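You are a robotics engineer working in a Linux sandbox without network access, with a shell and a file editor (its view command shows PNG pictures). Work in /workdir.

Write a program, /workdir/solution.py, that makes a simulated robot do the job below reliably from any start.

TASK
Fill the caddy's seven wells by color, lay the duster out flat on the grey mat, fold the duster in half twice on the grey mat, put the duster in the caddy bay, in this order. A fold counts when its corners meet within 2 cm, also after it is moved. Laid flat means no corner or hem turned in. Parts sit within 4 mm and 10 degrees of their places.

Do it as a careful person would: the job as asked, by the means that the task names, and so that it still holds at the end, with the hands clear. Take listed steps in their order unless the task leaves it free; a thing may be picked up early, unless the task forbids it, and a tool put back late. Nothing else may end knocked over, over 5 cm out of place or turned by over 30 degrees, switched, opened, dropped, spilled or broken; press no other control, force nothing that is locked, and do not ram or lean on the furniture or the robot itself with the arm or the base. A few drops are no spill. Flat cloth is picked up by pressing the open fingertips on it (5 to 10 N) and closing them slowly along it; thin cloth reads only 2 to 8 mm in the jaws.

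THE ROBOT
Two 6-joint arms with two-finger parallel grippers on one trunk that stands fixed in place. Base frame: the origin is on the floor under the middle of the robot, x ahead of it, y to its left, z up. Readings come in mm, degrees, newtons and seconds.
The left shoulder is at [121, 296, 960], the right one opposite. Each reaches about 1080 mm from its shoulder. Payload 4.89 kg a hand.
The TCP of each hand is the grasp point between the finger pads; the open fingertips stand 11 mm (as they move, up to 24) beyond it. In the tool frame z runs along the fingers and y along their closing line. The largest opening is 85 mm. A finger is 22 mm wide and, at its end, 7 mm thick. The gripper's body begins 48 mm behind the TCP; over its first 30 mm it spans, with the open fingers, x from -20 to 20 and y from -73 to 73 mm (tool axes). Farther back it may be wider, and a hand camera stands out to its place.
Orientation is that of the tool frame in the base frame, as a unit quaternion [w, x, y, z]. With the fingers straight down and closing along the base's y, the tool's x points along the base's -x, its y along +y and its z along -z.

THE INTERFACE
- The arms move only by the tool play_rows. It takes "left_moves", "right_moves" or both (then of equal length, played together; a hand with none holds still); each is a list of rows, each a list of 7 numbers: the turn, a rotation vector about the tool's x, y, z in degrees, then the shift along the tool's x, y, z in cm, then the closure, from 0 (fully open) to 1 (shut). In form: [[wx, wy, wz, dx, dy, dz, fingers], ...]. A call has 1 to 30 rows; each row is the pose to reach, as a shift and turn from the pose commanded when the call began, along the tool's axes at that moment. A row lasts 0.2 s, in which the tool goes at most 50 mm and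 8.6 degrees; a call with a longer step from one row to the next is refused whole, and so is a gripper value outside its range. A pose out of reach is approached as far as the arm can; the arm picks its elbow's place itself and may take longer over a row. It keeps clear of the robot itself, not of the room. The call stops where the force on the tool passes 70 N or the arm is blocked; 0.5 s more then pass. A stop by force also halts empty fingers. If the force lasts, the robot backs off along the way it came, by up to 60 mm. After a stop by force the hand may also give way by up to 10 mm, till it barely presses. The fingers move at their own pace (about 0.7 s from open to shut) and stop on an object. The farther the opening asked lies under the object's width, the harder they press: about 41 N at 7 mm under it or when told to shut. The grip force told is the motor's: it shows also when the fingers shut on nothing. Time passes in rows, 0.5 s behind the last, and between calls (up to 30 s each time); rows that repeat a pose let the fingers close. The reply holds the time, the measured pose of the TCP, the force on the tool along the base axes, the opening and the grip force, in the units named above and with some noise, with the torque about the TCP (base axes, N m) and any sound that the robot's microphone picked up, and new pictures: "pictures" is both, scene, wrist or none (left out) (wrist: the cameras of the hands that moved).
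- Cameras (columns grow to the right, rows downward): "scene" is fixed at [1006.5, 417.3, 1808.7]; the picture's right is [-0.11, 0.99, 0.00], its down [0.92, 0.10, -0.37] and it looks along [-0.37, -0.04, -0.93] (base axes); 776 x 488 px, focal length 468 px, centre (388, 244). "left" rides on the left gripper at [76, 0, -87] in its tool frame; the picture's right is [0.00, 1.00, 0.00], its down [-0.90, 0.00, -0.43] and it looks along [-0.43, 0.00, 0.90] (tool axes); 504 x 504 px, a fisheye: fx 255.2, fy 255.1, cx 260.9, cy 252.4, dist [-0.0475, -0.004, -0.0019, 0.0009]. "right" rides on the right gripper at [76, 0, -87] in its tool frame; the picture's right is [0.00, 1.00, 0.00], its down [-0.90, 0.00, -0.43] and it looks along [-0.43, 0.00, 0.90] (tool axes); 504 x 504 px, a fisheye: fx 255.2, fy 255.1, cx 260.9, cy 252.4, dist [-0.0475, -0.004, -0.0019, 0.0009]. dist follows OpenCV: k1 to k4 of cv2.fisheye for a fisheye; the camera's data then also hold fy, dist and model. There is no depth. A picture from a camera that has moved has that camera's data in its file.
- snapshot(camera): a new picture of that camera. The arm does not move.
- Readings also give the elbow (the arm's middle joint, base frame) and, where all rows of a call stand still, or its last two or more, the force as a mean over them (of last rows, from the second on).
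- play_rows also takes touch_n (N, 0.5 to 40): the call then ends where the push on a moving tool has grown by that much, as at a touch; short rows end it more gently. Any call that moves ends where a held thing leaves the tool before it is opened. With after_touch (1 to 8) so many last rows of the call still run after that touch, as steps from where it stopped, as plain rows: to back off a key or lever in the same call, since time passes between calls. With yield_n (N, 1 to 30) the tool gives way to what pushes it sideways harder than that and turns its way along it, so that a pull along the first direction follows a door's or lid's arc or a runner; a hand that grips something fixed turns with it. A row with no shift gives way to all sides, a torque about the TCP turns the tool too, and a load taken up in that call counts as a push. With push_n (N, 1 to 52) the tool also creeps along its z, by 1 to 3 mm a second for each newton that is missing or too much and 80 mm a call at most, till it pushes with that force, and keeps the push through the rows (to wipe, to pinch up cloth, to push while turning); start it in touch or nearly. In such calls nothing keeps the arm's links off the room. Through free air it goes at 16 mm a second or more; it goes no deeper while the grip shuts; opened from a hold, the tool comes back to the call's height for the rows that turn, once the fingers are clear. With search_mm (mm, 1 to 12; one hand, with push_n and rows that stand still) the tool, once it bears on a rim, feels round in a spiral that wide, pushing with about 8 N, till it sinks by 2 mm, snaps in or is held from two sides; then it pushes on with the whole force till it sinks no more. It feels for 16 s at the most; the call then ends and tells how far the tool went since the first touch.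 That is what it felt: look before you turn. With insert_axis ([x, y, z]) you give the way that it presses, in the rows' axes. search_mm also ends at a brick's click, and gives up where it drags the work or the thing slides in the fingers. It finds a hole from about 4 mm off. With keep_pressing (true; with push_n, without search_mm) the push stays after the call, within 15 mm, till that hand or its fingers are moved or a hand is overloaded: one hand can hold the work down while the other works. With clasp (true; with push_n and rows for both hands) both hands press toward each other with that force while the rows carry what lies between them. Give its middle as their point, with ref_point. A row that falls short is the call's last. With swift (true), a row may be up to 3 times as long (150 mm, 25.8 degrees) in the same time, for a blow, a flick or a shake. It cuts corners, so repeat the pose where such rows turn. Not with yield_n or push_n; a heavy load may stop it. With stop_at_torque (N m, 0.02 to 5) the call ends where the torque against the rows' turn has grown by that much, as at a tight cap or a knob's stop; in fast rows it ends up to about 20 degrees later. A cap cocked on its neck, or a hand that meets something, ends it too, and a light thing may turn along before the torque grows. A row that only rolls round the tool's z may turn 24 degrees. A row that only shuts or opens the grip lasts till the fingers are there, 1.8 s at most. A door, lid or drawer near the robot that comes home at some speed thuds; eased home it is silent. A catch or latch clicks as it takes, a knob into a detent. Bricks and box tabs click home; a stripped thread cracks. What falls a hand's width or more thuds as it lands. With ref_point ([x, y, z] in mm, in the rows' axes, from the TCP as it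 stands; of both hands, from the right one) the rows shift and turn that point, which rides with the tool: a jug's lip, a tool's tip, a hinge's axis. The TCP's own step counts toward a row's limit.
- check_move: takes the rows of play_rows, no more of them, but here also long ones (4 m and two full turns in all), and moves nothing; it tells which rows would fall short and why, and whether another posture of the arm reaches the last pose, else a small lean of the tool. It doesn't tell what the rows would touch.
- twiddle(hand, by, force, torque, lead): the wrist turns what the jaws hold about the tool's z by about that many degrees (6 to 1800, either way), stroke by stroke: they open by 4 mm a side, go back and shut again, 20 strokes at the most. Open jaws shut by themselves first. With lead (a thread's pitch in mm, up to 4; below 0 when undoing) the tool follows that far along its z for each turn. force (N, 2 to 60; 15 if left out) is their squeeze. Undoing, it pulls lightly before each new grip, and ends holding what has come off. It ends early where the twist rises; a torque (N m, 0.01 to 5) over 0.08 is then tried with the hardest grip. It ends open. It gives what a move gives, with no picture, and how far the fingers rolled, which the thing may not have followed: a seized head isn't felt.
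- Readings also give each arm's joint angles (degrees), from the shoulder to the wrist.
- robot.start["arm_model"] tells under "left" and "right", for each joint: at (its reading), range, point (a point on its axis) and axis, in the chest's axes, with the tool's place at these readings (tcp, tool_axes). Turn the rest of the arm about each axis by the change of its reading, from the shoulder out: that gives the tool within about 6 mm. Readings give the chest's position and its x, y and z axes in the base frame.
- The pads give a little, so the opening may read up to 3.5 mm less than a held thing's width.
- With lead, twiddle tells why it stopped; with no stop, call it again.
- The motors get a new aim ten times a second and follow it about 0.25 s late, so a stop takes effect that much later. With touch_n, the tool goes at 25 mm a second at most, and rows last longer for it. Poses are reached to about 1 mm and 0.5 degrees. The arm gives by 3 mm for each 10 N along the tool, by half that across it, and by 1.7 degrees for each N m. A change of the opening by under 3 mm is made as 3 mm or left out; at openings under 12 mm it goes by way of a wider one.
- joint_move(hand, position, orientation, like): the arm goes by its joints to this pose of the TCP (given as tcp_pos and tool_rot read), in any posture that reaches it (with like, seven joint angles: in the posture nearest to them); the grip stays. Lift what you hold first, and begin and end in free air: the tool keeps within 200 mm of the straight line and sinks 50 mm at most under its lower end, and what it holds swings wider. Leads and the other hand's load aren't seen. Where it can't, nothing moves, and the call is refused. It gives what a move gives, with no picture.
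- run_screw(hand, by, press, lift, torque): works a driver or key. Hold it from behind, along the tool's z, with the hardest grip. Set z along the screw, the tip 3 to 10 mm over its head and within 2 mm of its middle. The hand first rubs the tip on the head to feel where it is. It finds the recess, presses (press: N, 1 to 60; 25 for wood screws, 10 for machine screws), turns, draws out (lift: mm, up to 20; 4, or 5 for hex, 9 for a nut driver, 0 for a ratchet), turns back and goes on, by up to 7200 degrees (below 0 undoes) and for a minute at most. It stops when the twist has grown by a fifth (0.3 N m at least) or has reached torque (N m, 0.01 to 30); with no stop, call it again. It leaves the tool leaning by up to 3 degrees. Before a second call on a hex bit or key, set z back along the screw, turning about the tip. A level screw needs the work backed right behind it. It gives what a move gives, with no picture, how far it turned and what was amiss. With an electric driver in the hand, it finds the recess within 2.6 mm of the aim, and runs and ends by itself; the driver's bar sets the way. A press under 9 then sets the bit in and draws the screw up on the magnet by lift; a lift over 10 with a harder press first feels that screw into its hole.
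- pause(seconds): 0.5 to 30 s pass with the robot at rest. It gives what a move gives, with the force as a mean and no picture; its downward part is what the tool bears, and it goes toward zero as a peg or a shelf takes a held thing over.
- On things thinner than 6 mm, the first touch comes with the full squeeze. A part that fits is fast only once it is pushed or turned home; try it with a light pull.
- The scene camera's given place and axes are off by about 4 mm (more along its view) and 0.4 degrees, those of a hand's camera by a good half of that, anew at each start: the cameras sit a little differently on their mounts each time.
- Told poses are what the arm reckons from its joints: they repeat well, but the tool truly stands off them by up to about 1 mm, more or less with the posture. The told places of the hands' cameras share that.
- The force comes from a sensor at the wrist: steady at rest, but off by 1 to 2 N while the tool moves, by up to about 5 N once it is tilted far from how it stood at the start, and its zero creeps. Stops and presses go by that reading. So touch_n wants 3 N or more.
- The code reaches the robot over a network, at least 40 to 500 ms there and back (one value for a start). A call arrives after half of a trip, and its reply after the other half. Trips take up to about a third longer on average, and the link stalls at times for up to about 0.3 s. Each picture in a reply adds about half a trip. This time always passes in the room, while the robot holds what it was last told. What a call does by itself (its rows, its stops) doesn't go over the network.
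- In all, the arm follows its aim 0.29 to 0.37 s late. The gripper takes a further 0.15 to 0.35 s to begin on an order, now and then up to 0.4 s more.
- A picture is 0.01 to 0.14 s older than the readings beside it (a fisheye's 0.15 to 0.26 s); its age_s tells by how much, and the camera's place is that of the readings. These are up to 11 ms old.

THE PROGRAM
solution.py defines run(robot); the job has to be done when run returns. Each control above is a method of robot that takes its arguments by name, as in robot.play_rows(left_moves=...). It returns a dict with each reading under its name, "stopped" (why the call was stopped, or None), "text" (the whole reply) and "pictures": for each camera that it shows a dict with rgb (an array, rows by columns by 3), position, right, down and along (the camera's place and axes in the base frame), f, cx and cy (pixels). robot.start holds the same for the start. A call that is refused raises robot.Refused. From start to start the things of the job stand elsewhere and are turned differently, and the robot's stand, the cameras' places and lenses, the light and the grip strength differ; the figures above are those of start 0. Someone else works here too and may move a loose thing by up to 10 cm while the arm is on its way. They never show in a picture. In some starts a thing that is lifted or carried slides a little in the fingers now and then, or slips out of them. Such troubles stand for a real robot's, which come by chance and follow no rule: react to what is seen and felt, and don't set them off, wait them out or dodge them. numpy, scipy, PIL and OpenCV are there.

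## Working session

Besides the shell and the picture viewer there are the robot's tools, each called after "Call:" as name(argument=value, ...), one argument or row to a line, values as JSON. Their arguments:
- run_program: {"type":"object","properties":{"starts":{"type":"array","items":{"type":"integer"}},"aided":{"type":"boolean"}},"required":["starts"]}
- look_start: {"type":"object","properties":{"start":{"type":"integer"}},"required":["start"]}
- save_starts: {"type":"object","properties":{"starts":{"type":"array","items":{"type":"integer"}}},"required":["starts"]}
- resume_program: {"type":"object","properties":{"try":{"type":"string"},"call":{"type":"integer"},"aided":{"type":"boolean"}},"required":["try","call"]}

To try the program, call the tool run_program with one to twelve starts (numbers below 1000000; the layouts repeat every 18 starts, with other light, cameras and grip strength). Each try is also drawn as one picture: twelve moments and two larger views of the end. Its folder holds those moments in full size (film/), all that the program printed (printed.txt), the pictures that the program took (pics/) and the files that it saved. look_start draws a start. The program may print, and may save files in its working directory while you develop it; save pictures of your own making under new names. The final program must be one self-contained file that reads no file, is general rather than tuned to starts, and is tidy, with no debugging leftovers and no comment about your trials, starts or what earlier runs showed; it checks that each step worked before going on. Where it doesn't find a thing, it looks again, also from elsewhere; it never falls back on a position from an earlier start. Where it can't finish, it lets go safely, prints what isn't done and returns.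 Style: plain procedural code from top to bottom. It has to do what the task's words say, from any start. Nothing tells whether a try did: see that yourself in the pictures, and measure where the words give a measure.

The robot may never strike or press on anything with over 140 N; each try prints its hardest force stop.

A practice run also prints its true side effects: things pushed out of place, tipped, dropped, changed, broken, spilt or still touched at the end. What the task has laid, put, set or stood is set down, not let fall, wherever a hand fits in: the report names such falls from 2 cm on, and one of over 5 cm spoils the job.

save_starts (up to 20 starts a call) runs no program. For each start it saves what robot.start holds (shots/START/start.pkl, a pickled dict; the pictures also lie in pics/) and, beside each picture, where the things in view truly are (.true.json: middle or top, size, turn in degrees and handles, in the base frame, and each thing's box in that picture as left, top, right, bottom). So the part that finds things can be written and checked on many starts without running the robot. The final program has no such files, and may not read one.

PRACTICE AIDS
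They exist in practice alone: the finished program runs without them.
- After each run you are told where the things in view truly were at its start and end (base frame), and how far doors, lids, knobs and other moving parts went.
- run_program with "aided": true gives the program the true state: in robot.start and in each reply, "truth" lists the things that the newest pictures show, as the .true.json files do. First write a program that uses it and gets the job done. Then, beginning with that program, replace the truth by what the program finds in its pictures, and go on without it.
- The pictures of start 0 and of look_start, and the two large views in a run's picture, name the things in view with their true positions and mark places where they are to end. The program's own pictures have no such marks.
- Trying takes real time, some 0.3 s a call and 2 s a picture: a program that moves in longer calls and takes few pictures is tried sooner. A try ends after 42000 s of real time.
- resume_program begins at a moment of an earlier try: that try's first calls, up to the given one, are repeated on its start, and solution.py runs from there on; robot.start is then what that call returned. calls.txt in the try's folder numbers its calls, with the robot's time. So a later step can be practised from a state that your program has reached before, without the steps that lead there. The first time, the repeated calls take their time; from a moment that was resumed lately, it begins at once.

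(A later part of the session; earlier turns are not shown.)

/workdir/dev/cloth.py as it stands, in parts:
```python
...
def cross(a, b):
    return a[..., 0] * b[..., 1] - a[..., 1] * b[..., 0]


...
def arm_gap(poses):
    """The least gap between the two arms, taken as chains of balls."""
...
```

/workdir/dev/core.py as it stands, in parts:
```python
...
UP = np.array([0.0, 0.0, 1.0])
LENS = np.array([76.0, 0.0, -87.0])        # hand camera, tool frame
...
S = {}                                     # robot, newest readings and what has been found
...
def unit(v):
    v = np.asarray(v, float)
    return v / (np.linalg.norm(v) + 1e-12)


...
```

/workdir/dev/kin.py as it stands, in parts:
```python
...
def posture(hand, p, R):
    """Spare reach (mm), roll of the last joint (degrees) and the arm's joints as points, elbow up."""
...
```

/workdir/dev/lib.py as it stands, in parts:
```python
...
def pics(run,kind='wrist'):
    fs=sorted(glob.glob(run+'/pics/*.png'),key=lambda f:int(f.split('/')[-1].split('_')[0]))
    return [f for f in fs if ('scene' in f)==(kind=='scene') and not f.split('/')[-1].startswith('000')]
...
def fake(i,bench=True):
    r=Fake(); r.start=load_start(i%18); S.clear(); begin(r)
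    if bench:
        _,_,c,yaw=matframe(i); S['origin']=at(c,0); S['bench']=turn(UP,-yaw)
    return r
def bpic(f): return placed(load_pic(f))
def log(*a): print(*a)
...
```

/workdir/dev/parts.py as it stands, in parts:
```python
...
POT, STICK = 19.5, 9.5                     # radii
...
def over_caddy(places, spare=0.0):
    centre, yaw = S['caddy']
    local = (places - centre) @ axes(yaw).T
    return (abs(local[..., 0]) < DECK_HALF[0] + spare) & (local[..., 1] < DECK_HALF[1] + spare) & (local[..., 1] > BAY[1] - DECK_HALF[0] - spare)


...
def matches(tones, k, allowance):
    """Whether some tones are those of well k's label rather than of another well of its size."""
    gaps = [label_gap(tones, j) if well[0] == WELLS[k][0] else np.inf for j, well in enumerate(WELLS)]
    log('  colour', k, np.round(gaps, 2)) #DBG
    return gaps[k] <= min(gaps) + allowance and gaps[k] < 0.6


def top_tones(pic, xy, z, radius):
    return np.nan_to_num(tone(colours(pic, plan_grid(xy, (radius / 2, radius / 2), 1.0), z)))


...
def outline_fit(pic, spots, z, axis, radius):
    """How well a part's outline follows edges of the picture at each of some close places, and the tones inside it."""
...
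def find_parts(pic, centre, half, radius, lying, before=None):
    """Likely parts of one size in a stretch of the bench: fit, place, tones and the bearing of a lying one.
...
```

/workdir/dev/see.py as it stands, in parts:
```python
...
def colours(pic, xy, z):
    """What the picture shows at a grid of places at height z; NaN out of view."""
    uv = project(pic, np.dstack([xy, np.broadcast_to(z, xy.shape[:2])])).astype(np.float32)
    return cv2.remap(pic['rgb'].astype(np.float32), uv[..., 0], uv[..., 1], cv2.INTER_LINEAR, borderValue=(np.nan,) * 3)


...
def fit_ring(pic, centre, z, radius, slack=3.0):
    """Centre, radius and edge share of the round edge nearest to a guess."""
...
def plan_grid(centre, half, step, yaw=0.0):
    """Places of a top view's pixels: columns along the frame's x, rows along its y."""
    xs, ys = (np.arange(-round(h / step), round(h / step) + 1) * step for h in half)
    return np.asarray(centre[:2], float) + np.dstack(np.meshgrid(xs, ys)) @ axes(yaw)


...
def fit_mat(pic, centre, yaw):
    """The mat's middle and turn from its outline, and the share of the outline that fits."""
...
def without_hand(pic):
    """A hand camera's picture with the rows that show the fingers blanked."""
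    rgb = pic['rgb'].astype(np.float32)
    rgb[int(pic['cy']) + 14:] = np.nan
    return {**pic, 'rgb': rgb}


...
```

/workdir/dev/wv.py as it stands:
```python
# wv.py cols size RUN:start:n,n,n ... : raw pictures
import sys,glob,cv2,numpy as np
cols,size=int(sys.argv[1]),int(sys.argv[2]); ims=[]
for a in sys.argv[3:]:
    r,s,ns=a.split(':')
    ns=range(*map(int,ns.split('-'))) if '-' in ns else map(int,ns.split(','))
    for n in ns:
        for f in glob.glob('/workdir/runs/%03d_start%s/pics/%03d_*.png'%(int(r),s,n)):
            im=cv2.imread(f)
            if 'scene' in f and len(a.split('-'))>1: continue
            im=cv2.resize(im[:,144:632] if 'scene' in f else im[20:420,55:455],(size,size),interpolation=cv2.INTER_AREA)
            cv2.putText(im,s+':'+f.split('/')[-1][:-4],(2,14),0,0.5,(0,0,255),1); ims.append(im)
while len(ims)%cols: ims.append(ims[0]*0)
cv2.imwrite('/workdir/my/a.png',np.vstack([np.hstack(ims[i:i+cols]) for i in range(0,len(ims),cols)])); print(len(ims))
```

View /workdir/my/a.png

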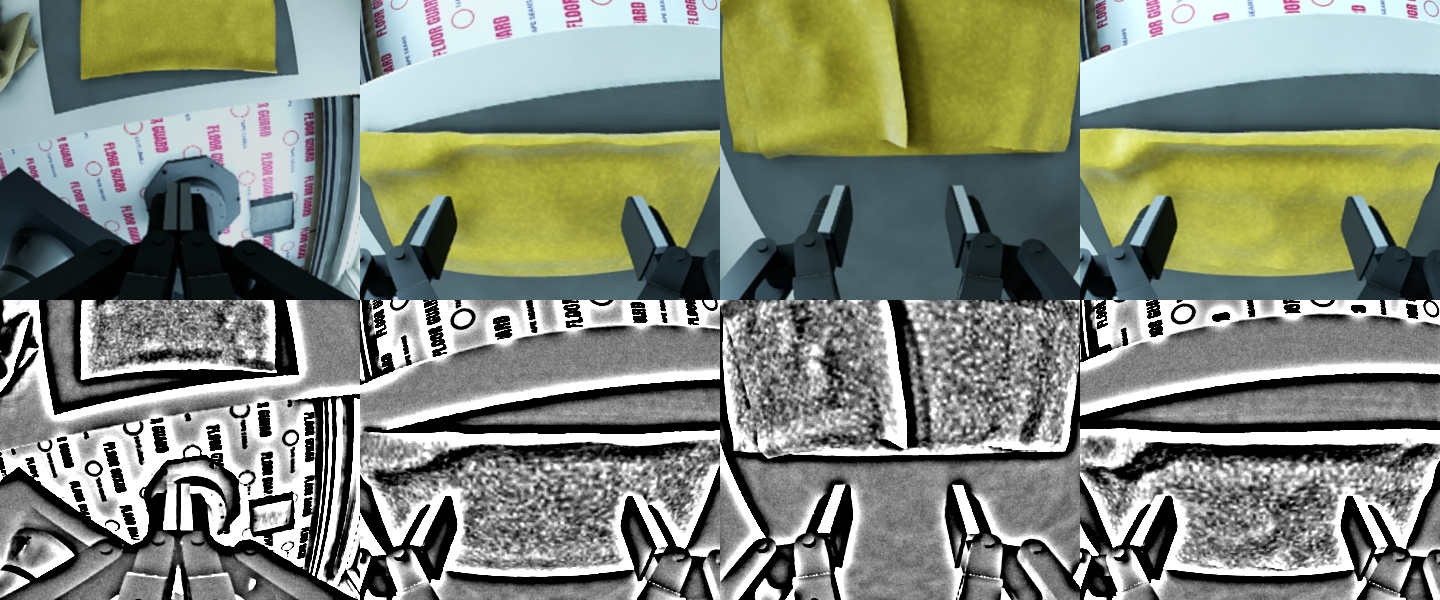

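```bash
cd /workdir/dev; cat lib.py | head -40; cat t11.py | head -40; grep -h "meet the other arm" ../runs/*/log.txt | wc -l; grep -l "meet the other arm" ../runs/09[0-9]*/log.txt ../runs/10*/log.txt
```

```text
import sys,glob,re
sys.path.insert(0,'/workdir/dev')
from util import load_start,truth,load_pic,ortho,save,grid
for _f in ('core','kin','see','parts','cloth'): exec(open('/workdir/dev/%s.py'%_f).read())
np.set_printoptions(precision=2,suppress=True,linewidth=170)
def matframe(i):
    m=[x for x in truth(i%18) if x['name']=='grey mat'][0]; c=np.array(m['top'][:2]); E=np.array([heading(m['yaw']),heading(m['yaw']+90)])
    return (lambda x,y: c+np.array([x,y])@E),(lambda p:E@(np.array(p[:2])-c)),c,m['yaw']
def pics(run,kind='wrist'):
    fs=sorted(glob.glob(run+'/pics/*.png'),key=lambda f:int(f.split('/')[-1].split('_')[0]))
    return [f for f in fs if ('scene' in f)==(kind=='scene') and not f.split('/')[-1].startswith('000')]
class Fake: pass
def fake(i,bench=True):
    r=Fake(); r.start=load_start(i%18); S.clear(); begin(r)
    if bench:
        _,_,c,yaw=matframe(i); S['origin']=at(c,0); S['bench']=turn(UP,-yaw)
    return r
def bpic(f): return placed(load_pic(f))
def log(*a): print(*a)
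np.set_printoptions(legacy='1.25')
exec(open('t10.py').read().split('for i in (5')[0])
stand(5)
g={'left':(np.array([-2.,85]),8.),'right':(np.array([31.,-161]),8.)}
for yaw in (-16,-8,0,8):
  for ex in (-20,10,35):
    print(yaw,ex,[(ey,run,bool(plan(g,np.array([ex,ey]),yaw,yaw-90,[(run,122.),(120.,90.)]))) for ey in (-170.,-180.) for run in (170.,185.,200.)])
rep(plan(g,np.array([-20,-178.]),-8,-98,[(200,122.),(130.,92.)]))
53
../runs/096_start38/log.txt
../runs/102_start77/log.txt
../runs/103_start38/log.txt
```

```bash
cd /workdir/dev; cat parts.py
```

```text
# ---------------------------------------------------------------- the caddy

POT, STICK = 19.5, 9.5                     # radii
PART_HEIGHT = {POT: 52.0, STICK: 50.0}
DECK, RIM, WELL_FLOOR = 740.0, 745.0, 726.0
WELLS = [(POT, np.array([x, 41.0])) for x in (-68.0, 0.0, 68.0)] + [(STICK, np.array([x, -23.0])) for x in (-75.0, -25.0, 25.0, 75.0)]
LABEL_GAP = {POT: 32.3, STICK: 23.0}       # from a well toward the bay
DECK_HALF = np.array([99.0, 68.0])
BAY = np.array([0.0, -154.0])              # places on the caddy are told from the middle of its deck
LIFT = 64.0                                # carries a part over the others


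def on_caddy(spot):
    centre, yaw = S['caddy']
    return centre + spot @ axes(yaw)


def over_caddy(places, spare=0.0):
    centre, yaw = S['caddy']
    local = (places - centre) @ axes(yaw).T
    return (abs(local[..., 0]) < DECK_HALF[0] + spare) & (local[..., 1] < DECK_HALF[1] + spare) & (local[..., 1] > BAY[1] - DECK_HALF[0] - spare)


def near_wells(spare):
    grid = plan_grid((0, 0), DECK_HALF, 2.5)
    return np.any([dist(grid, spot) < radius + spare for radius, spot in WELLS], axis=0)


def find_caddy(pic, centre, half):
    """Score, middle and turn of the deck: by its empty wells at first, later by its labels and grain."""
    grid = plan_grid(centre, half, 2.5)
    pattern = S.get('deck', contrast(np.where(near_wells(0.5), 25.0, 120.0)[..., None], 5.0))
    field = contrast(colours(pic, grid, DECK), 5.0)
    yaw = best_match(field, grid, pattern, np.arange(0, 360, 5))[2]
    return best_match(field, grid, pattern, yaw + np.arange(-4, 5))


def sight_caddy(hand):
    """Finds the caddy with the hand's camera, looking round its last known place."""
    for shift in [(0.0, 0.0), (-60.0, 0.0), (0.0, 80.0), (0.0, -80.0), (-160.0, 0.0)]:
        spot = S['caddy'][0] + shift
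        pic = look_from(hand, spot, 1000.0)
        score, centre, yaw = find_caddy(without_hand(pic), spot, (240.0, 240.0))
        log('sight_caddy', round(score, 2), centre, yaw) #DBG
        if score > 0.4:
            S['caddy'] = centre, yaw
            if dist(centre, spot) < 75.0:
                return pic
    raise Trouble('the caddy is not to be seen')


def read_caddy(hand):
    """Measures the empty deck, corrects the camera's place along its view by the deck's size, and reads the labels' colours."""
    for attempt in range(6):
        pic = sight_caddy(hand)
        rings = [fit_ring(pic, on_caddy(spot), DECK, radius + 0.5, 5.0) for radius, spot in WELLS]
        good = [(ring[0], spot) for ring, (_, spot) in zip(rings, WELLS) if ring[2] > 0.65]
        if len(good) < 4:
            S['caddy'] = S['caddy'][0] + 30.0 * heading(120.0 * attempt), S['caddy'][1]
            continue
        seen, drawn = (np.array([complex(*g[k]) for g in good]) for k in (0, 1))
        scale, shift = np.polyfit(drawn, seen, 1)
        S['caddy'] = centre, yaw = np.array([shift.real, shift.imag]), np.degrees(np.angle(scale))
        too_high = (pic['position'][2] - DECK) * (1.0 - 1.0 / abs(scale))
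        S['lens_shift'][hand][2] -= too_high / pic['along'][2]
        log('read_caddy', len(good), centre, round(yaw, 2), round(too_high, 1)) #DBG
        if abs(too_high) < 1.0:
            break
    else:
        raise Trouble('the wells are not to be made out')
    S['deck'] = contrast(colours(pic, plan_grid(centre, DECK_HALF, 2.5, yaw), DECK), 5.0) * ~near_wells(7.0)
    borders = plan_grid((0, 0), (18.0, 6.5), 0.5)[[0, 1, -2, -1]]
    S['labels'] = [tone(np.nanmedian(colours(pic, on_caddy(spot - [0.0, LABEL_GAP[radius]] + borders), DECK), axis=(0, 1))) for radius, spot in WELLS]
    log('labels', (np.exp(S['labels']) - 25).round().astype(int).tolist()) #DBG


def label_gap(tones, k):
    return 1.5 * np.percentile(colour_gap(tones, S['labels'][k], 0.17), 35)


def matches(tones, k, allowance):
    """Whether some tones are those of well k's label rather than of another well of its size."""
    gaps = [label_gap(tones, j) if well[0] == WELLS[k][0] else np.inf for j, well in enumerate(WELLS)]
    log('  colour', k, np.round(gaps, 2)) #DBG
    return gaps[k] <= min(gaps) + allowance and gaps[k] < 0.6


def top_tones(pic, xy, z, radius):
    return np.nan_to_num(tone(colours(pic, plan_grid(xy, (radius / 2, radius / 2), 1.0), z)))


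def unfilled_wells(hand):
    pic = sight_caddy(hand)
    return {k for k, (radius, spot) in enumerate(WELLS)
            if not matches(top_tones(pic, on_caddy(spot), WELL_FLOOR + PART_HEIGHT[radius], radius), k, 0.15)}


# ---------------------------------------------------------------- finding the parts

def outline(pic, centre, axis, radius):
    """Points just inside and just outside a part's outline, as the camera casts it on the level of its middle."""
    side = unit(np.cross(axis, [0.3, 0.5, 0.8]))
    ring = radius * heading(np.arange(0.0, 360.0, 15.0)).T @ [side, np.cross(axis, side)]
    rays = centre - pic['position'] + np.concatenate([ring + axis * PART_HEIGHT[radius] / 2, ring - axis * PART_HEIGHT[radius] / 2])
    cast = rays[:, :2] / rays[:, 2:] * (centre - pic['position'])[2] + (pic['position'] - centre)[:2]
    hull = cv2.convexHull(np.float32(cast))[:, 0]
    hull = np.vstack([hull, hull[:1]])
    run = np.r_[0.0, np.cumsum(dist(hull[1:], hull[:-1]))]
    points = np.column_stack([np.interp(np.arange(32) / 32 * run[-1], run, c) for c in hull.T])
    outward = (np.roll(points, -1, 0) - np.roll(points, 1, 0))[:, ::-1] * [1.0, -1.0]
    outward /= np.linalg.norm(outward, axis=1, keepdims=True)
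    return np.concatenate([points - 3.0 * outward, points + 2.2 * outward, 0.4 * points[::2]])


def outline_fit(pic, spots, z, axis, radius):
    """How well a part's outline follows edges of the picture at each of some close places, and the tones inside it."""
    seen = tone(colours(pic, spots[:, None] + outline(pic, at(spots.mean(0), z), axis, radius), z))
    inner, outer = seen[:, :32], seen[:, 32:64]
    along = sum(np.minimum(colour_gap(side, np.roll(side, 1, 1)), colour_gap(side, np.roll(side, -1, 1))) for side in (inner, outer))
    edges = np.nan_to_num(np.maximum(colour_gap(inner, outer) - along, 0.0))
    return np.tanh(edges / 0.12).mean(1), np.nan_to_num(np.concatenate([inner, seen[:, 64:]], 1))


def find_parts(pic, centre, half, radius, lying, before=None):
    """Likely parts of one size in a stretch of the bench: fit, place, tones and the bearing of a lying one.
    What looks the same in an earlier picture counts for less."""
    z = TABLE + (radius if lying else PART_HEIGHT[radius] / 2)
    axis = lambda yaw: at(heading(yaw), 0.0) if lying else UP
    found = []
    for tile in plan_grid(centre, half, 39.0).reshape(-1, 2):
        spots = plan_grid(tile, (18.0, 18.0), 3.0).reshape(-1, 2)
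        for yaw in range(0, 180, 15) if lying else [0]:
            fit = outline_fit(pic, spots, z, axis(yaw), radius)[0]
            found.append((fit.max(), spots[fit.argmax()], yaw))
    parts = []
    for rough, spot, yaw in sorted(found, key=lambda f: -f[0]):
        if rough > 0.4 and (spot < WALLS - radius + 8.0).all() and all(dist(spot, part[1]) > 1.5 * radius for part in parts):
            spots = plan_grid(spot, (4.0, 4.0), 1.0).reshape(-1, 2)
            fits = [(*outline_fit(pic, spots, z, axis(a), radius), a) for a in (yaw + np.arange(-10, 11, 2.5) if lying else [0])]
            fit, own, yaw = max(fits, key=lambda f: f[0].max())
            best = fit.argmax()
            stale = before is not None and np.median(abs(outline_fit(before, spots, z, axis(yaw), radius)[1] - own)[best].max(1)) < 0.1
            parts.append((float(fit[best]) - 0.4 * stale, spots[best], own[best], yaw))
    return parts


def place_parts(pic, spot, wanted, before, duds):
    """The likeliest place of each wanted part in a picture of the bench, and whether it has fallen over."""
    taken = [on_caddy(well) for k, (_, well) in enumerate(WELLS) if k not in wanted]
    seen = []
    for radius in {WELLS[k][0] for k in wanted}:
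        seen += [(radius, False, *part) for part in find_parts(pic, spot, (280.0, 240.0), radius, False) if not over_caddy(part[1])]
        if before:
            seen += [(radius, True, fit - 0.05 - 0.2 * over_caddy(xy), xy, own, yaw)
                     for fit, xy, own, yaw in find_parts(pic, spot, (240.0, 200.0), radius, True, before) if all(dist(xy, t) > 22.0 for t in taken)]
    cost = np.array([[label_gap(own, k) - fit if radius == WELLS[k][0] and all(j != k or dist(xy, dud) > 20.0 for j, dud in duds) else 9.0
                      for radius, _, fit, xy, own, _ in seen] + [-0.25] * len(wanted) for k in wanted])
    log('survey', len(seen), [(wanted[i], '|_'[seen[j][1]], seen[j][3].round().astype(int).tolist(), round(cost[i, j], 2), round(min([c for c, s in zip(cost[i], seen) if dist(s[3], seen[j][3]) > 30] + [0]), 2)) for i, j in zip(*linear_sum_assignment(cost)) if j < len(seen)]) #DBG
    return {wanted[i]: (seen[j][3], seen[j][1]) for i, j in zip(*linear_sum_assignment(cost)) if j < len(seen)}


def see_part(pic, k, xy):
    """Part k from close above: its place and, if it lies on its side, its bearing. None if it isn't there."""
    radius = WELLS[k][0]
    top = TABLE + PART_HEIGHT[radius]
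    spots = plan_grid(xy, (14.0, 14.0), 1.0).reshape(-1, 2)
    middle, size, clear = fit_ring(pic, spots[outline_fit(pic, spots, (TABLE + top) / 2, UP, radius)[0].argmax()], top, radius - 0.4, 2.5)
    log(' close', middle, round(size, 1), round(clear, 2)) #DBG
    if clear > 0.7 and abs(size - radius + 0.4) < 1.3 and matches(top_tones(pic, middle, top, radius), k, 0.05):
        return middle, None
    for fit, middle, own, yaw in sorted(find_parts(pic, xy, (0.0, 0.0), radius, True), key=lambda part: -part[0]):
        log(' lying', round(fit, 2), middle, yaw) #DBG
        if fit > 0.6 + 0.2 * over_caddy(middle) and matches(own, k, 0.1):
            return middle, yaw
    return None


# ---------------------------------------------------------------- handling the parts

def holding_pose(xy, top, R):
    """The TCP's place where the pads hold an upright part just under its top."""
    return at(xy, top - 8.0) - 10.0 * R[:, 2]


def finger_room(xy, yaw, half_width, others):
    """Least gap between the opened fingers at a part and its neighbours."""
    gap = 99.0
    for spot, size in others:
        along, across = axes(yaw) @ (spot - xy)
        gap = min(gap, np.hypot(along - np.clip(along, -24.0, 12.0), max(abs(abs(across) - half_width - 13.0) - 5.0, 0.0)) - size)
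    return gap


def grip_cost(free, gap):
    return max(0.0, 20.0 - free) + 100 * (free < 0) + 3 * max(0.0, 8.0 - gap) + 50 * (gap < 1)


def plan_carry(hand, k, xy, others, tilts=(35.0, 27.0, 43.0), sides=(True, False)):
    """Headings of the tool at the part and at its well, and the tilt that it keeps between them."""
    radius, well = WELLS[k][0], on_caddy(WELLS[k][1])
    plans = []
    for tilt in tilts:
        best = {}
        for at_well, spot in enumerate((xy, well)):
            for yaw in np.arange(0.0, 360.0, 6.0):
                R = reach_rot(yaw, tilt)
                p = holding_pose(spot, TABLE + PART_HEIGHT[radius], R)
                roll = posture(hand, p, R)[1]
                free = min(margin(hand, p + shift, R) for shift in (0.0 * UP, LIFT * UP - at_well * at(3 * radius * heading(yaw), 0.0)))
                cost = abs(abs(roll) - 140.0) / 10 + grip_cost(free, 99.0 if at_well else finger_room(xy, yaw, radius, others))
                best[at_well, roll > 0] = min(best.get((at_well, roll > 0), (np.inf, 0.0)), (cost, yaw))
        plans += [(best[0, side][0] + best[1, side][0] + abs(tilt - 35.0) / 2 + 6 * (not side), best[0, side][1], best[1, side][1], tilt) for side in sides]
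    log(' plan', k, np.round(min(plans), 1)) #DBG
    return min(plans)[1:]


def holds(hand, size):
    return abs(width(hand) - size) < 5.0


def set_down(hand, p, R, opening):
    """Lowers what the hand holds till it bears, lets go and rises."""
    move(hand, (at(p, pose(hand)[0][2]), R), (p + 22.0 * UP, R), speed=120.0)
    move(hand, (p - 6.0 * UP, R, None, 8), touch_n=4.0)
    move(hand, (None, None, opening, 4))
    move(hand, (p + LIFT * UP, R), speed=110.0)


def pick_part(hand, radius, xy, R):
    """Grips the standing part under the hand and lifts it over the others."""
    p = holding_pose(xy, TABLE + PART_HEIGHT[radius], R)
    move(hand, (p + 34.0 * UP, R, 2 * radius + 16.0))
    if move(hand, (p, R), touch_n=6.0):
        move(hand, (None, None, 0.0))
        if not holds(hand, 2 * radius):
            move(hand, (None, None, width(hand) + 12.0))
    move(hand, (p + LIFT * UP, R), speed=110.0)
    return S['opening'][hand] == 0.0 and holds(hand, 2 * radius)


def sight_well(hand, k, yaw, R):
    """Brings the held part up to well k and measures the well's middle; None if it isn't where it was."""
    radius, spot = WELLS[k]
    travel(hand, holding_pose(on_caddy(spot) - (10.0 + 2.6 * radius) * heading(yaw), TABLE + PART_HEIGHT[radius], R) + LIFT * UP, R, speed=160.0)
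    if not holds(hand, 2 * radius):
        return None
    well, size, clear = fit_ring(look(hand), on_caddy(spot), DECK, radius + 0.4, 5.0)
    log(' well', well - on_caddy(spot), round(size, 2), round(clear, 2)) #DBG
    if clear < 0.65 or abs(size - radius - 0.3) > 1.0:
        return None
    S['caddy'] = well - spot @ axes(S['caddy'][1]), S['caddy'][1]
    return well


def seat_part(hand, radius, well, yaw, R):
    """Lowers the held part into a well, trying round the aim where it meets the rim."""
    for shift in [(0.0, 0.0)] + [r * heading(yaw + a) for r in (1.2, 2.4) for a in (0, 180, 60, 240, 120, 300)]:
        p = holding_pose(well + shift, TABLE + PART_HEIGHT[radius], R)
        move(hand, (at(p, pose(hand)[0][2]), R), (at(p, min(pose(hand)[0][2], p[2] + RIM - TABLE + 12.0)), R), (None, None, None, 2), speed=120.0)
        if not holds(hand, 2 * radius):
            return False
        move(hand, (p + 2.0 * UP, R, None, 10), touch_n=4.0)
        foot = pose(hand)[0][2] - p[2] + TABLE
        log(' peck', np.round(shift, 1), round(foot, 1), width(hand)) #DBG
        if foot < RIM - 7.0 and holds(hand, 2 * radius):
            move(hand, (None, None, 2 * radius + 14.0, 3))
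            move(hand, (p + LIFT * UP, R), speed=110.0)
            return True
        move(hand, (pose(hand)[0] + 6.0 * UP, R))
    move(hand, (p + LIFT * UP, R), speed=110.0)
    return False


def lying_pose(xy, level, R, opening):
    """The TCP's place with the lowest corner of the pads just above the bench under a lying part."""
    corner = finger_length(opening) * R[:, 2] - 11.0 * np.clip(2.0 * R[2, 0], -1.0, 1.0) * R[:, 0]
    return at(xy - corner[:2], level + 1.5 - finger_length(opening) * R[2, 2] + 11.0 * abs(R[2, 0]))


def grip_lying(hand, xy, R, size, spare):
    """Feels down to whatever a lying part rests on, grips the part and lifts it."""
    p = lying_pose(xy, TABLE, R, size)
    travel(hand, p + 75.0 * UP, R, size + spare)
    move(hand, (p + 50.0 * UP, R))
    move(hand, (p - 8.0 * UP, R, None, 12), touch_n=4.0)
    move(hand, (pose(hand)[0] + 3.0 * UP, R))
    move(hand, (None, None, 0.0))
    move(hand, (pose(hand)[0] + 60.0 * UP, R), speed=100.0)
    return holds(hand, size)


def lid_end(pic, xy, yaw):
    """+1 if a lying pot's lid, which is wider than its body, points along `yaw`, else -1."""
    widths = []
    for end in (1.0, -1.0):
        grid = plan_grid(xy + 20.0 * end * heading(yaw), (2.5, POT + 5.0), 0.25, yaw)
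        profile = np.nan_to_num(np.sqrt(colours(pic, grid, MAT_TOP + POT))).mean(1)
        edge = np.linalg.norm(profile[6:] - profile[:-6], axis=1)
        widths.append(len(edge) - 40 + edge[-40:].argmax() - edge[:40].argmax())
    log(' lid', np.array(widths) / 4) #DBG
    return 1.0 if widths[0] >= widths[1] else -1.0


def plan_lying_grip(hand, radius, xy, yaw, others):
    """Turn from the part's bearing, tilt and width of a grip that fits beside the neighbours: across the part or by its ends."""
    if not over_caddy(xy):
        rim = plan_grid(on_caddy(BAY * 0.6), (100.0, 160.0), 10.0, S['caddy'][1])
        others = others + [(spot, 2.0) for spot in np.concatenate([rim[0], rim[-1], rim[:, 0], rim[:, -1]]) if dist(spot, xy) < 90.0]
    grips = []
    for square in (0.0, 90.0, 180.0, 270.0):
        size = PART_HEIGHT[radius] if square % 180 else 2 * radius
        for askew in (0.0, 12.0, -12.0, 22.0, -22.0):
            gap = finger_room(xy, yaw + square + askew, size / 2 + abs(askew) / 4, others)
            for tilt in np.arange(-24.0, 43.0, 6.0):
                R = reach_rot(yaw + square + askew, tilt)
                p = lying_pose(xy, TABLE, R, size)
                free = min(margin(hand, p, R), margin(hand, p + 75.0 * UP, R))
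                grips.append((grip_cost(free, gap) + abs(tilt) / 4 + abs(askew) / 2 + size / 8, square, askew, tilt, size))
    log(' lying grip', np.round(min(grips), 1)) #DBG
    return min(grips)[1:]


def stand_up(hand, k, xy, yaw, top_end, others):
    """Takes a fallen part to the mat and stands it up there; tells its place, or None if the fingers lost it."""
    radius = WELLS[k][0]
    square, askew, tilt, size = plan_lying_grip(hand, radius, xy, yaw, others)
    if not grip_lying(hand, xy, reach_rot(yaw + square + askew, tilt), size, 14.0 + abs(askew) / 2):
        return None
    spot = np.clip(shoulder(hand)[:2], -MAT_HALF + 130.0, MAT_HALF - 130.0)
    across = bearing(spot - shoulder(hand)[:2]) - 100.0
    roll = posture(hand, *pose(hand))[1]
    turns = [(a, reach_rot(a + square, tilt)) for a in (across, across + 180.0)]
    laid, R = min(turns, key=lambda t: abs(posture(hand, at(spot, 800.0), t[1])[1] - roll) + 999 * (margin(hand, at(spot, 800.0), t[1]) < 0))
    p = lying_pose(spot, MAT_TOP, R, size)
    travel(hand, at(p, max(pose(hand)[0][2], p[2] + 60.0)), R, speed=160.0)
    if not holds(hand, size):
        return None
    set_down(hand, p, R, size + 14.0)

    pic = look_from(hand, spot, 900.0, 85.0)
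    seen = see_part(pic, k, spot)
    if seen is None or seen[1] is None:
        return None
    xy, yaw = seen
    top_end = lid_end(pic, xy, yaw) if radius == POT else top_end * np.sign(heading(yaw) @ heading(laid))
    down = yaw + 90.0 + 90.0 * top_end
    R = reach_rot(down, 45.0)
    if not grip_lying(hand, xy - 4.0 * heading(down), R, 2 * radius, 14.0):
        return None
    middle = R.T @ (at(xy, MAT_TOP + radius + 60.0) - pose(hand)[0])
    R = reach_rot(down, -45.0)
    move(hand, (at(xy, MAT_TOP + PART_HEIGHT[radius] / 2 + 45.0) - R @ middle, R, None, 14))
    if not holds(hand, 2 * radius):
        return None
    set_down(hand, at(xy, MAT_TOP + PART_HEIGHT[radius] / 2) - R @ middle, R, 2 * radius + 20.0)
    return xy


def carry_to_well(hand, k, xy, R, well_yaw, tilt):
    """Takes a standing part to its well and seats it; where that fails, the hand ends empty."""
    radius = WELLS[k][0]
    if not pick_part(hand, radius, xy, R):
        return False
    if dbg_drop(hand, k): return False #DBG
    for _ in range(3):
        well = sight_well(hand, k, well_yaw, reach_rot(well_yaw, tilt))
        if well is not None or not holds(hand, 2 * radius):
            break
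        sight_caddy(hand)
        well_yaw = plan_carry(hand, k, xy, [], [tilt], [posture(hand, *pose(hand))[1] > 0])[1]
    if well is not None and seat_part(hand, radius, well, well_yaw, reach_rot(well_yaw, tilt)):
        return True
    if holds(hand, 2 * radius):
        travel(hand, holding_pose(xy, TABLE + PART_HEIGHT[radius], R) + LIFT * UP, R, speed=160.0)
        set_down(hand, holding_pose(xy, TABLE + PART_HEIGHT[radius], R), R, 2 * radius + 16.0)
    return False


def fill_wells(hand):
    true_up(hand, look_from(hand, S['caddy'][0], 1000.0, 0.0))
    read_caddy(hand)
    wanted, places, duds, fell_from, before = set(range(len(WELLS))), {}, [], {}, None
    between = (S['caddy'][0] + [MAT_HALF[0] - 60.0, MAT_HALF[1] + 60.0]) / 2
    views = [between + shift for shift in [(0, 0), (0, 0), (0, -200), (-220, -200), (120, 40), (-200, 0), (160, -220), (0, 60)] * 2]
    view = 0
    for _ in range(70):
        if not places:
            wanted = wanted or unfilled_wells(hand)
            if not wanted or view == len(views):
                break
            pic = without_hand(look_from(hand, views[view], 1090.0, 0.0))
            places = place_parts(pic, views[view], sorted(wanted), before, duds)
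            before, view = before or pic, view + 1
            continue
        k = min(places, key=lambda j: dist(places[j][0], shoulder(hand)) + 999 * places[j][1] * (1 - 2 * over_caddy(places[j][0])))
        radius, xy = WELLS[k][0], places.pop(k)[0]
        others = [(spot, 25.0 if fallen else WELLS[j][0]) for j, (spot, fallen) in places.items()]
        pick_yaw, well_yaw, tilt = plan_carry(hand, k, xy, others)
        R = reach_rot(pick_yaw, tilt)
        travel(hand, holding_pose(xy, TABLE + PART_HEIGHT[radius], R) + LIFT * UP, R, 2 * radius + 36.0)
        seen = see_part(look(hand), k, xy)
        if seen is None:
            duds.append((k, xy))
            continue
        xy, lying = seen
        if lying is None:
            dbg_part(xy, R) #DBG
            fell_from[k] = xy
            if carry_to_well(hand, k, xy, R, well_yaw, tilt):
                wanted.remove(k)
                view = 1
                continue
        else:
            stood = stand_up(hand, k, xy, lying, np.sign(heading(lying) @ (xy - fell_from.get(k, xy)) + 1e-6), others)
            if stood is not None:
                places[k] = stood, False
                dbg_parts() #DBG
                continue
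        duds = [(k, xy)] if lying is not None else []
        places, view = {}, 1
        log('LOST', k, pose(hand)[0], width(hand)); dbg_parts() #DBG
    if wanted:
        raise Trouble('%d of the wells are not filled' % len(wanted))
```

```bash
cd /workdir/dev; grep -v "peck\|well \[\|colour\|plan\|seen-true\|close" ../runs/096_start40/log.txt | cut -c1-260 | head -14; ls ../runs/096_start40/pics | grep png | tr '\n' ' ' | cut -c1-700; cat > t12.py <<'EOF'
from lib import *
fake(40)
fs=pics('/workdir/runs/096_start40')
ims=[]
for f in [fs[3],fs[-16],fs[-14],fs[-12]]:
    pic=without_hand(bpic(f)); g=plan_grid((230,40),(100,100),0.5)[::-1]
    ims.append(np.nan_to_num(colours(pic,g,746.)).astype(np.uint8))
    for fit,xy,own,yaw in find_parts(pic,(225,37),(39,39),POT,False): print(f[-13:],round(fit,2),xy,(np.exp(np.median(own,0))-25).round())
cv2.imwrite('/workdir/my/a.png',np.hstack(ims)[...,::-1])
EOF
python3 t12.py
```

```text
   9 true_up left 0.65 {'left': array([2.1, 0. , 0. ]), 'right': array([0., 0., 0.]), 'scene': array([0., 0., 0.])}
  12 sight_caddy 0.85 [515.  40.] 0.0
  12 read_caddy 7 [514.93  39.44] -0.22 12.0
  14 sight_caddy 0.88 [509.93  36.94] 0.0
  14 read_caddy 7 [509.31  37.28] -0.2 0.2
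  14 labels [[165, 183, 182], [55, 99, 77], [38, 65, 100], [175, 163, 81], [91, 37, 28], [60, 43, 24], [8, 12, 10]]
  18 survey 21 [(0, '|', [306, 201], -0.85, -0.43), (1, '|', [224, 33], -0.6, -0.39), (2, '|', [236, 180], -0.58, -0.18), (3, '|', [314, 128], -0.91, -0.65), (4, '|', [385, 234], -0.8, -0.5), (5, '|', [236, 97], -0.77, -0.63), (6, '|', [433, 143], -0.81, -0.35
  22  lying 0.49 [225.65  27.64] 90.0
 167 survey 14 []
 174 survey 43 []
 182 survey 25 []
 190 survey 6 []
 198 survey 10 []
 208 survey 30 []
000_left.png 000_right.png 000_scene.png 005_left.png 008_left.png 012_left.png 015_left.png 019_left.png 022_left.png 031_left.png 041_left.png 050_left.png 059_left.png 068_left.png 077_left.png 086_left.png 094_left.png 103_left.png 112_left.png 120_left.png 128_left.png 132_left.png 135_left.png 139_left.png 142_left.png 146_left.png 149_left.png 153_left.png 156_left.png 160_left.png 163_left.png 167_left.png 170_left.png 174_left.png 177_left.png 
/015_left.png 0.81 [223.  38.] [ 94. 163. 133.]
/015_left.png 0.54 [256. -17.] [88. 79. 18.]
/015_left.png 0.48 [224.  95.] [134. 158. 162.]
/132_left.png 0.69 [225.  44.] [ 94. 151. 129.]
/132_left.png 0.46 [275. -11.] [ 96. 107.  36.]
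/132_left.png 0.48 [223.   0.] [142. 166. 169.]
```

View /workdir/my/a.png

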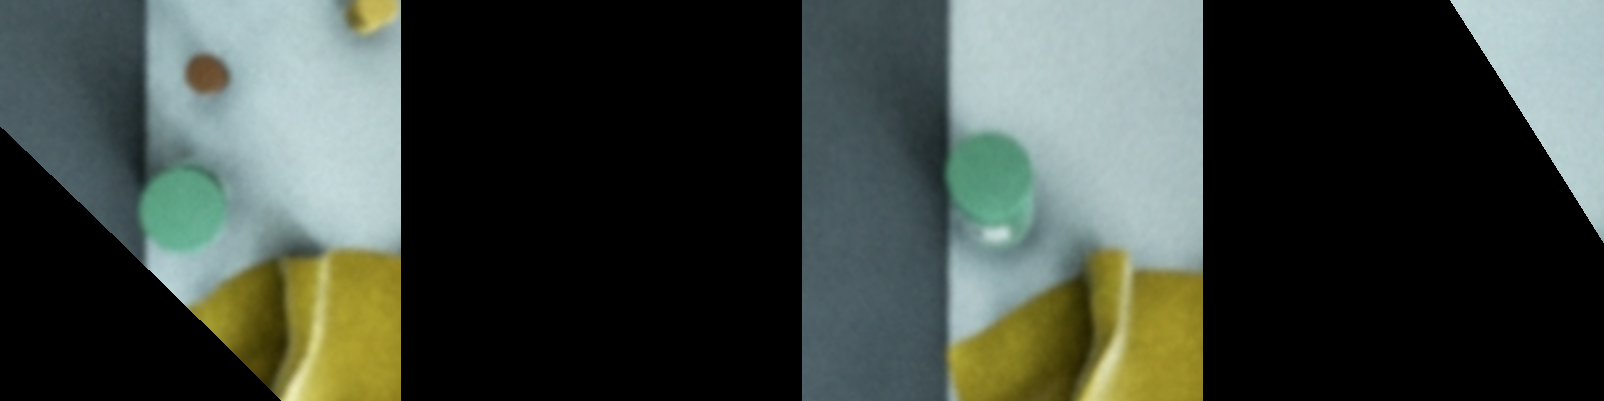

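```bash
cd /workdir/dev; sed -n '7,14p' ../runs/096_start40/log.txt | cut -c1-120; grep -h " colour " ../runs/096_start*/log.txt | python3 -c "
import sys,re,collections
d=collections.defaultdict(list)
for l in sys.stdin:
    k=int(l.split()[2]); v=[float(x) for x in l[l.index('[')+1:l.index(']')].split()]
    d[k].append((v[k],min(x for j,x in enumerate(v) if j!=k)))
for k in sorted(d): print(k,sorted(d[k])[::-1][:9])
"; python3 wv.py 2 400 096:40:19,8
```

```text
  18 survey 21 [(0, '|', [306, 201], -0.85, -0.43), (1, '|', [224, 33], -0.6, -0.39), (2, '|', [236, 180], -0.58, -0.18)
  18  plan 1 [ 0.4 18.   6.  35. ]
  22  close [227.62  34.51] 18.8 0.68
  22  lying 0.49 [225.65  27.64] 90.0
  22  plan 5 [ 0.3 18.   0.  35. ]
  25  close [237.43  96.49] 8.8 1.0
  25   colour 5 [ inf  inf  inf 0.36 0.42 0.13 0.77]
  25   seen-true along,left [ 1.6 -0.1]
0 [(0.07, 0.56), (0.07, 0.5), (0.06, 0.51), (0.05, 0.56), (0.04, 0.48), (0.03, 0.55), (0.03, 0.51), (0.03, 0.48), (0.02, 0.51)]
1 [(0.09, 0.58), (0.09, 0.58), (0.07, 0.48), (0.06, 0.49), (0.06, 0.48), (0.05, 0.55), (0.05, 0.52), (0.05, 0.49), (0.04, 0.51)]
2 [(0.26, 0.79), (0.19, 0.73), (0.12, 0.79), (0.12, 0.75), (0.12, 0.74), (0.11, 0.78), (0.09, 0.78), (0.09, 0.76), (0.08, 0.78)]
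3 [(0.27, 0.46), (0.08, 0.39), (0.08, 0.35), (0.06, 0.5), (0.06, 0.41), (0.06, 0.4), (0.05, 0.4), (0.04, 0.43), (0.03, 0.49)]
4 [(0.14, 0.45), (0.14, 0.43), (0.14, 0.43), (0.14, 0.43), (0.13, 0.43), (0.12, 0.45), (0.11, 0.44), (0.11, 0.44), (0.1, 0.45)]
5 [(0.18, 0.33), (0.13, 0.47), (0.13, 0.36), (0.1, 0.45), (0.1, 0.43), (0.09, 0.43), (0.09, 0.39), (0.08, 0.46), (0.08, 0.44)]
6 [(0.36, 0.92), (0.3, 0.92), (0.29, 0.99), (0.29, 0.9), (0.28, 0.96), (0.28, 0.92), (0.27, 0.91), (0.26, 0.97), (0.21, 0.99)]
2
```

View /workdir/my/a.png

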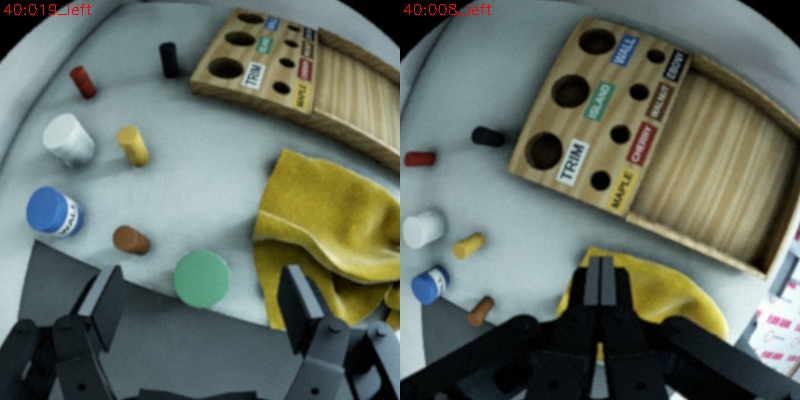

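```bash
cd /workdir/dev; cat > t12.py <<'EOF'
from lib import *
fake(40)
S['origin']=S['origin']+S['bench'].T@np.array([-1.3,4.7,0])
pic=bpic('/workdir/runs/096_start40/pics/019_left.png'); pic['position']=pic['position']+np.array([2.1,0,-12.])@[pic['right'],pic['down'],pic['along']]*[1,1,1]*1
for d in (0,):
  for sh in ([2.1,0,0],[2.1,0,12.2],[2.1,0,-12.2]):
    pic=bpic('/workdir/runs/096_start40/pics/019_left.png'); pic['position']=pic['position']+np.array(sh)@[pic['right'],pic['down'],pic['along']]
    spots=plan_grid((224,33),(14,14),1.).reshape(-1,2); c=spots[outline_fit(pic,spots,746.,UP,POT)[0].argmax()]; print(sh,c)
    for k in range(3):
        c,r,q=fit_ring(pic,c,772.,POT-0.4,2.5); print('  ',c,round(r,1),round(q,2))
EOF
python3 t12.py; grep -h " close " ../runs/096_start*/log.txt | grep -v "close \[.* .* .* .*\]$" | awk '{print $NF}' | sort -n | head -8 | tr '\n' ' '
```

```text
[2.1, 0, 0] [226.  32.]
   [225.57  32.28] 20.1 0.67
   [225.6   32.19] 20.1 0.68
   [225.63  32.22] 20.2 0.67
[2.1, 0, 12.2] [229.  32.]
   [227.8   32.67] 18.8 0.68
   [227.84  32.68] 18.8 0.68
   [227.8   32.71] 18.8 0.67
[2.1, 0, -12.2] [223.  31.]
   [223.29  31.83] 21.4 0.64
   [223.43  31.8 ] 21.5 0.68
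   [223.45  31.76] 21.5 0.64
0.54 0.62 0.68 0.69 0.82 0.83 0.89 0.9 
```

```bash
cd /workdir/dev; grep -A2 " close " ../runs/096_start*/log.txt | grep -A2 " 0.54$\| 0.62$\| 0.69$" | cut -c9-140 | head -12; python3 - <<'EOF'
s=open('parts.py').read()
s=s.replace("if clear > 0.7 and abs(size","if clear > 0.55 and abs(size")
s=s.replace("""            before, view = before or pic, view + 1
""","""            before, view, duds = before or pic, view + 1, duds if places else []
""")
open('parts.py','w').write(s)
EOF
cat > t12.py <<'EOF'
from lib import *
import json
run='/workdir/runs/096_start42'; fake(42)
fs=pics(run)
for f in fs[:3]+fs[-40:]:
    p=bpic(f)
    if abs(p['position'][2]-1000)<6: print(f[-14:],p['position'].round())
EOF
python3 t12.py; grep "sight_caddy\|read_caddy" ../runs/096_start42/log.txt
```

```text
096_start38/log.txt: 207  close [375.68  21.56] 7.7 0.54
096_start38/log.txt- 207  lying 0.95 [373.54   8.63] 87.5
096_start38/log.txt- 207   colour 6 [ inf  inf  inf 1.12 1.2  0.9  0.17]

096_start38/log.txt: 235  close [ -66.94 -105.97] 8.9 0.62
096_start38/log.txt- 235  lying 0.96 [-74. -92.] 137.5
096_start38/log.txt- 235   colour 6 [ inf  inf  inf 1.1  1.22 0.92 0.28]

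096_start42/log.txt:  48  close [317.52  61.36] 9.1 0.69
096_start42/log.txt-  48  lying 0.76 [309.15  74.16] 120.0
096_start42/log.txt-  48   colour 3 [ inf  inf  inf 0.27 0.84 0.46 0.76]
/005_right.png [483. -26. 999.]
/008_right.png [ 482.  -25. 1000.]
/012_right.png [ 476.  -19. 1000.]
/155_right.png [ 475.  -22. 1000.]
/428_right.png [475. -24. 999.]
  13 sight_caddy 0.88 [497.5  50. ] 0.0
  13 read_caddy 7 [498.02  49.94] -0.37 8.0
  16 sight_caddy 0.88 [495.52  47.44] 0.0
  16 read_caddy 7 [496.3   46.32] -0.37 0.4
 229 sight_caddy 0.48 [495.12  45.1 ] 0.0
 955 sight_caddy 0.49 [495.12  45.1 ] 0.0
```

```bash
cd /workdir/dev; python3 - <<'EOF'
s=open('parts.py').read()
a=s.index("    if clear > 0.55 and abs(size"); b=s.index("# ---------------------------------------------------------------- handling the parts")
s=s[:a]+'''    stands = clear > 0.55 and abs(size - radius + 0.4) < 1.3 and matches(top_tones(pic, middle, top, radius), k, 0.05)
    if not (stands and clear > 0.75):
        for fit, place, own, yaw in sorted(find_parts(pic, xy, (0.0, 0.0), radius, True), key=lambda part: -part[0]):
            log(' lying', round(fit, 2), place, yaw) #DBG
            if fit > 0.6 + 0.2 * over_caddy(place) and matches(own, k, 0.1):
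                return place, yaw
    return (middle, None) if stands else None


'''+s[b:]
open('parts.py','w').write(s)
EOF
cat > t12.py <<'EOF'
from lib import *
for r,st in [(96,37),(96,38),(96,42),(96,44),(96,47),(103,47),(103,59),(103,95),(103,42)]:
    run='/workdir/runs/%03d_start%d'%(r,st); fake(st)
    out=[]
    for f in pics(run):
        p=bpic(f)
        if abs(p['position'][2]-1100)<4 and p['position'][0]<120:
            c,y,q=fit_mat(without_hand(p),np.array([6.,-6.]),0.5); out.append((p['position'][:2].round().tolist(),c.round(1).tolist(),round(y,1),round(q,2)))
    sc=bpic(run+'/pics/000_scene.png'); c,y,q=fit_mat(sc,np.zeros(2),0.)
    print(st,'scene',c.round(1),round(y,1),out[:2])
EOF
python3 t12.py
```

```text
37 scene [4.6 0.3] 0.1 [([69.0, -46.0], [-2.3, -3.2], -0.1, 1.0), ([8.0, -192.0], [-0.8, 0.7], -0.1, 0.68)]
38 scene [0.6 5. ] -0.1 [([14.0, 53.0], [2.1, 0.9], 0.1, 0.72), ([0.0, -182.0], [-3.1, -1.0], 0.1, 0.7)]
42 scene [ 11.5 -10. ] 0.4 [([-52.0, -79.0], [1.1, -2.8], 0.1, 0.75), ([24.0, -217.0], [1.9, 0.9], 0.0, 0.65)]
44 scene [10.4 -2.7] 0.3 [([20.0, 44.0], [1.5, 0.7], 0.2, 0.71), ([18.0, -196.0], [-4.7, 0.6], 0.2, 0.68)]
47 scene [ 5.1 -4.5] 0.1 [([22.0, 33.0], [0.3, 4.0], -0.0, 0.71), ([13.0, -200.0], [-2.0, -1.2], -0.0, 0.67)]
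47 scene [ 5.1 -4.5] 0.1 [([-1.0, 33.0], [0.0, 3.6], -0.0, 0.71), ([6.0, -194.0], [-1.9, -1.3], -0.0, 0.69)]
59 scene [3.4 2.9] -0.0 [([-5.0, 49.0], [-0.7, 0.9], -0.2, 0.72), ([2.0, -190.0], [-3.2, -1.4], -0.2, 0.68)]
95 scene [-3.6 -1.1] -0.2 [([-5.0, 37.0], [-1.1, -2.4], -0.1, 0.72), ([-8.0, -190.0], [0.9, 1.0], -0.1, 0.68)]
42 scene [ 11.5 -10. ] 0.4 [([93.0, -51.0], [-2.2, 1.2], 0.1, 1.0), ([12.0, -200.0], [2.1, 0.8], 0.1, 0.66)]
```

```bash
cd /workdir/dev; cat > t12.py <<'EOF'
from lib import *
import json
fake(38); S['oblique']=True; S['lead']='left'; V={}
run='/workdir/runs/103_start38/pics/'
def tool(f):
    p=bpic(f); y=p['right']; z=0.9*p['along']-0.43*p['down']; z=unit(z); x=np.cross(y,z); R=np.column_stack([x,y,z]); return p['position']-R@LENS,R
fs=pics(run[:-6])
for a,b in zip(fs,fs[1:]):
    if 'left' in a and 'right' in b:
        L,R=tool(a),tool(b); print(a[-13:],L[0].round(),R[0].round(),'rx',R[1][:,0].round(1),'lx',L[1][:,0].round(1),'rolls',round(posture('left',*L)[1]),round(posture('right',*R)[1]),'gap',round(arm_gap({'left':L,'right':R})))
        print('   ',[j.round().tolist() for j in posture('left',*L)[2]])
        if int(a.split('/')[-1][:3])>80: break
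EOF
python3 t12.py
```

```text
/027_left.png [118.  60. 815.] [ 185. -134.  816.] rx [ 0.3 -1.  -0.1] lx [ 0.3 -0.9  0.1] rolls 44 16 gap 78
    [[-279.0, -459.0, 960.0], [-179.0, -230.0, 1304.0], [-55.0, 54.0, 1065.0], [68.0, 1.0, 1065.0], [108.0, 92.0, 1055.0], [118.0, 60.0, 815.0]]
/070_left.png [-117.   78.  818.] [ -69. -216.  838.] rx [ 0.1 -1.  -0.3] lx [ 0. -1.  0.] rolls 4 -14 gap -3
    [[-279.0, -459.0, 960.0], [-270.0, -282.0, 1346.0], [-256.0, -15.0, 1060.0], [-122.0, -22.0, 1060.0], [-117.0, 78.0, 1060.0], [-117.0, 78.0, 818.0]]
/090_left.png [-118.   80.  815.] [ -69. -214.  836.] rx [ 0.1 -1.  -0.3] lx [ 0. -1.  0.] rolls 4 -13 gap -4
    [[-279.0, -459.0, 960.0], [-270.0, -279.0, 1345.0], [-257.0, -13.0, 1057.0], [-123.0, -20.0, 1057.0], [-118.0, 80.0, 1057.0], [-118.0, 80.0, 815.0]]
```

```bash
cd /workdir/dev; tail -6 ../runs/096_start42/log.txt | cut -c1-170; tail -7 ../runs/103_start42/log.txt | cut -c1-170; ls ../runs/096_start42/pics | grep png | tail -6 | tr '\n' ' '; ls ../runs/103_start42/pics | grep png | tail -5 | tr '\n' ' '; python3 wv.py 3 400 096:42:430-999 103:42:132-999; tail -12 ../runs/096_start42/calls.txt | tr '\n' ' '
```

```text
 975 close [141.5 149.4 154.3 146.9]
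 975 stow [[172.0, -187.0], [174.0, -45.0], [25.0, -33.0], [25.0, -187.0]] [ 495.12 -108.9 ] 0.0 True
 975 TRUE packet (32,-32,10) (28,-39,1) (27,-37,2) (28,-39,5) top 16.0 open 0.26 pairs 9 all 12 w 29.6 0.0
 988 TRUE scooped (35,-32,9) (28,-39,1) (27,-37,2) (28,-39,5) top 17.0 open 0.26 pairs 10 all 12 w 29.6 58.0
1003 TRUE survey (35,-32,9) (28,-39,1) (27,-37,2) (28,-39,5) top 17.0 open 0.26 pairs 10 all 12 w 29.6 26.0
1003 END 1939.0046365261078
 296 folded? 0.252 [-0.7  0.3  2.8  3.1] [3.3 6.  5.5 3.5] 2.9
 310 close [147.5 151.6 151.2 150.6]
 310 stow [[174.0, -190.0], [175.0, -42.0], [23.0, -42.0], [23.0, -193.0]] [ 508. -112.] 0.0 True
 310 TRUE packet (25,-49,12) (29,-43,1) (24,-43,6) (22,-47,6) top 12.0 open 0.27 pairs 7 all 13 w 29.6 0.0
 323 TRUE scooped (29,-48,12) (29,-42,1) (22,-43,6) (21,-48,6) top 40.0 open 0.23 pairs 9 all 12 w 29.6 3.6
 338 TRUE survey (439,-55,16) (438,-46,5) (432,-47,11) (431,-56,9) top 27.0 open 0.27 pairs 10 all 14 w 29.6 26.0
 338 END 1010.6057748794556
418_left.png 425_scene.png 428_right.png 432_right.png 439_right.png 446_scene.png 129_left.png 137_scene.png 140_right.png 148_right.png 155_scene.png 6
389 978.0 s play_rows 390 979.9 s play_rows 391 982.2 s play_rows 392 987.0 s play_rows 393 988.5 s play_rows 394 988.8 s snapshot 395 995.6 s play_rows 396 998.7 s play_rows 397 1000.1 s play_rows 398 1001.4 s play_rows 399 1003.9 s play_rows 400 1004.1 s snapshot 
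```

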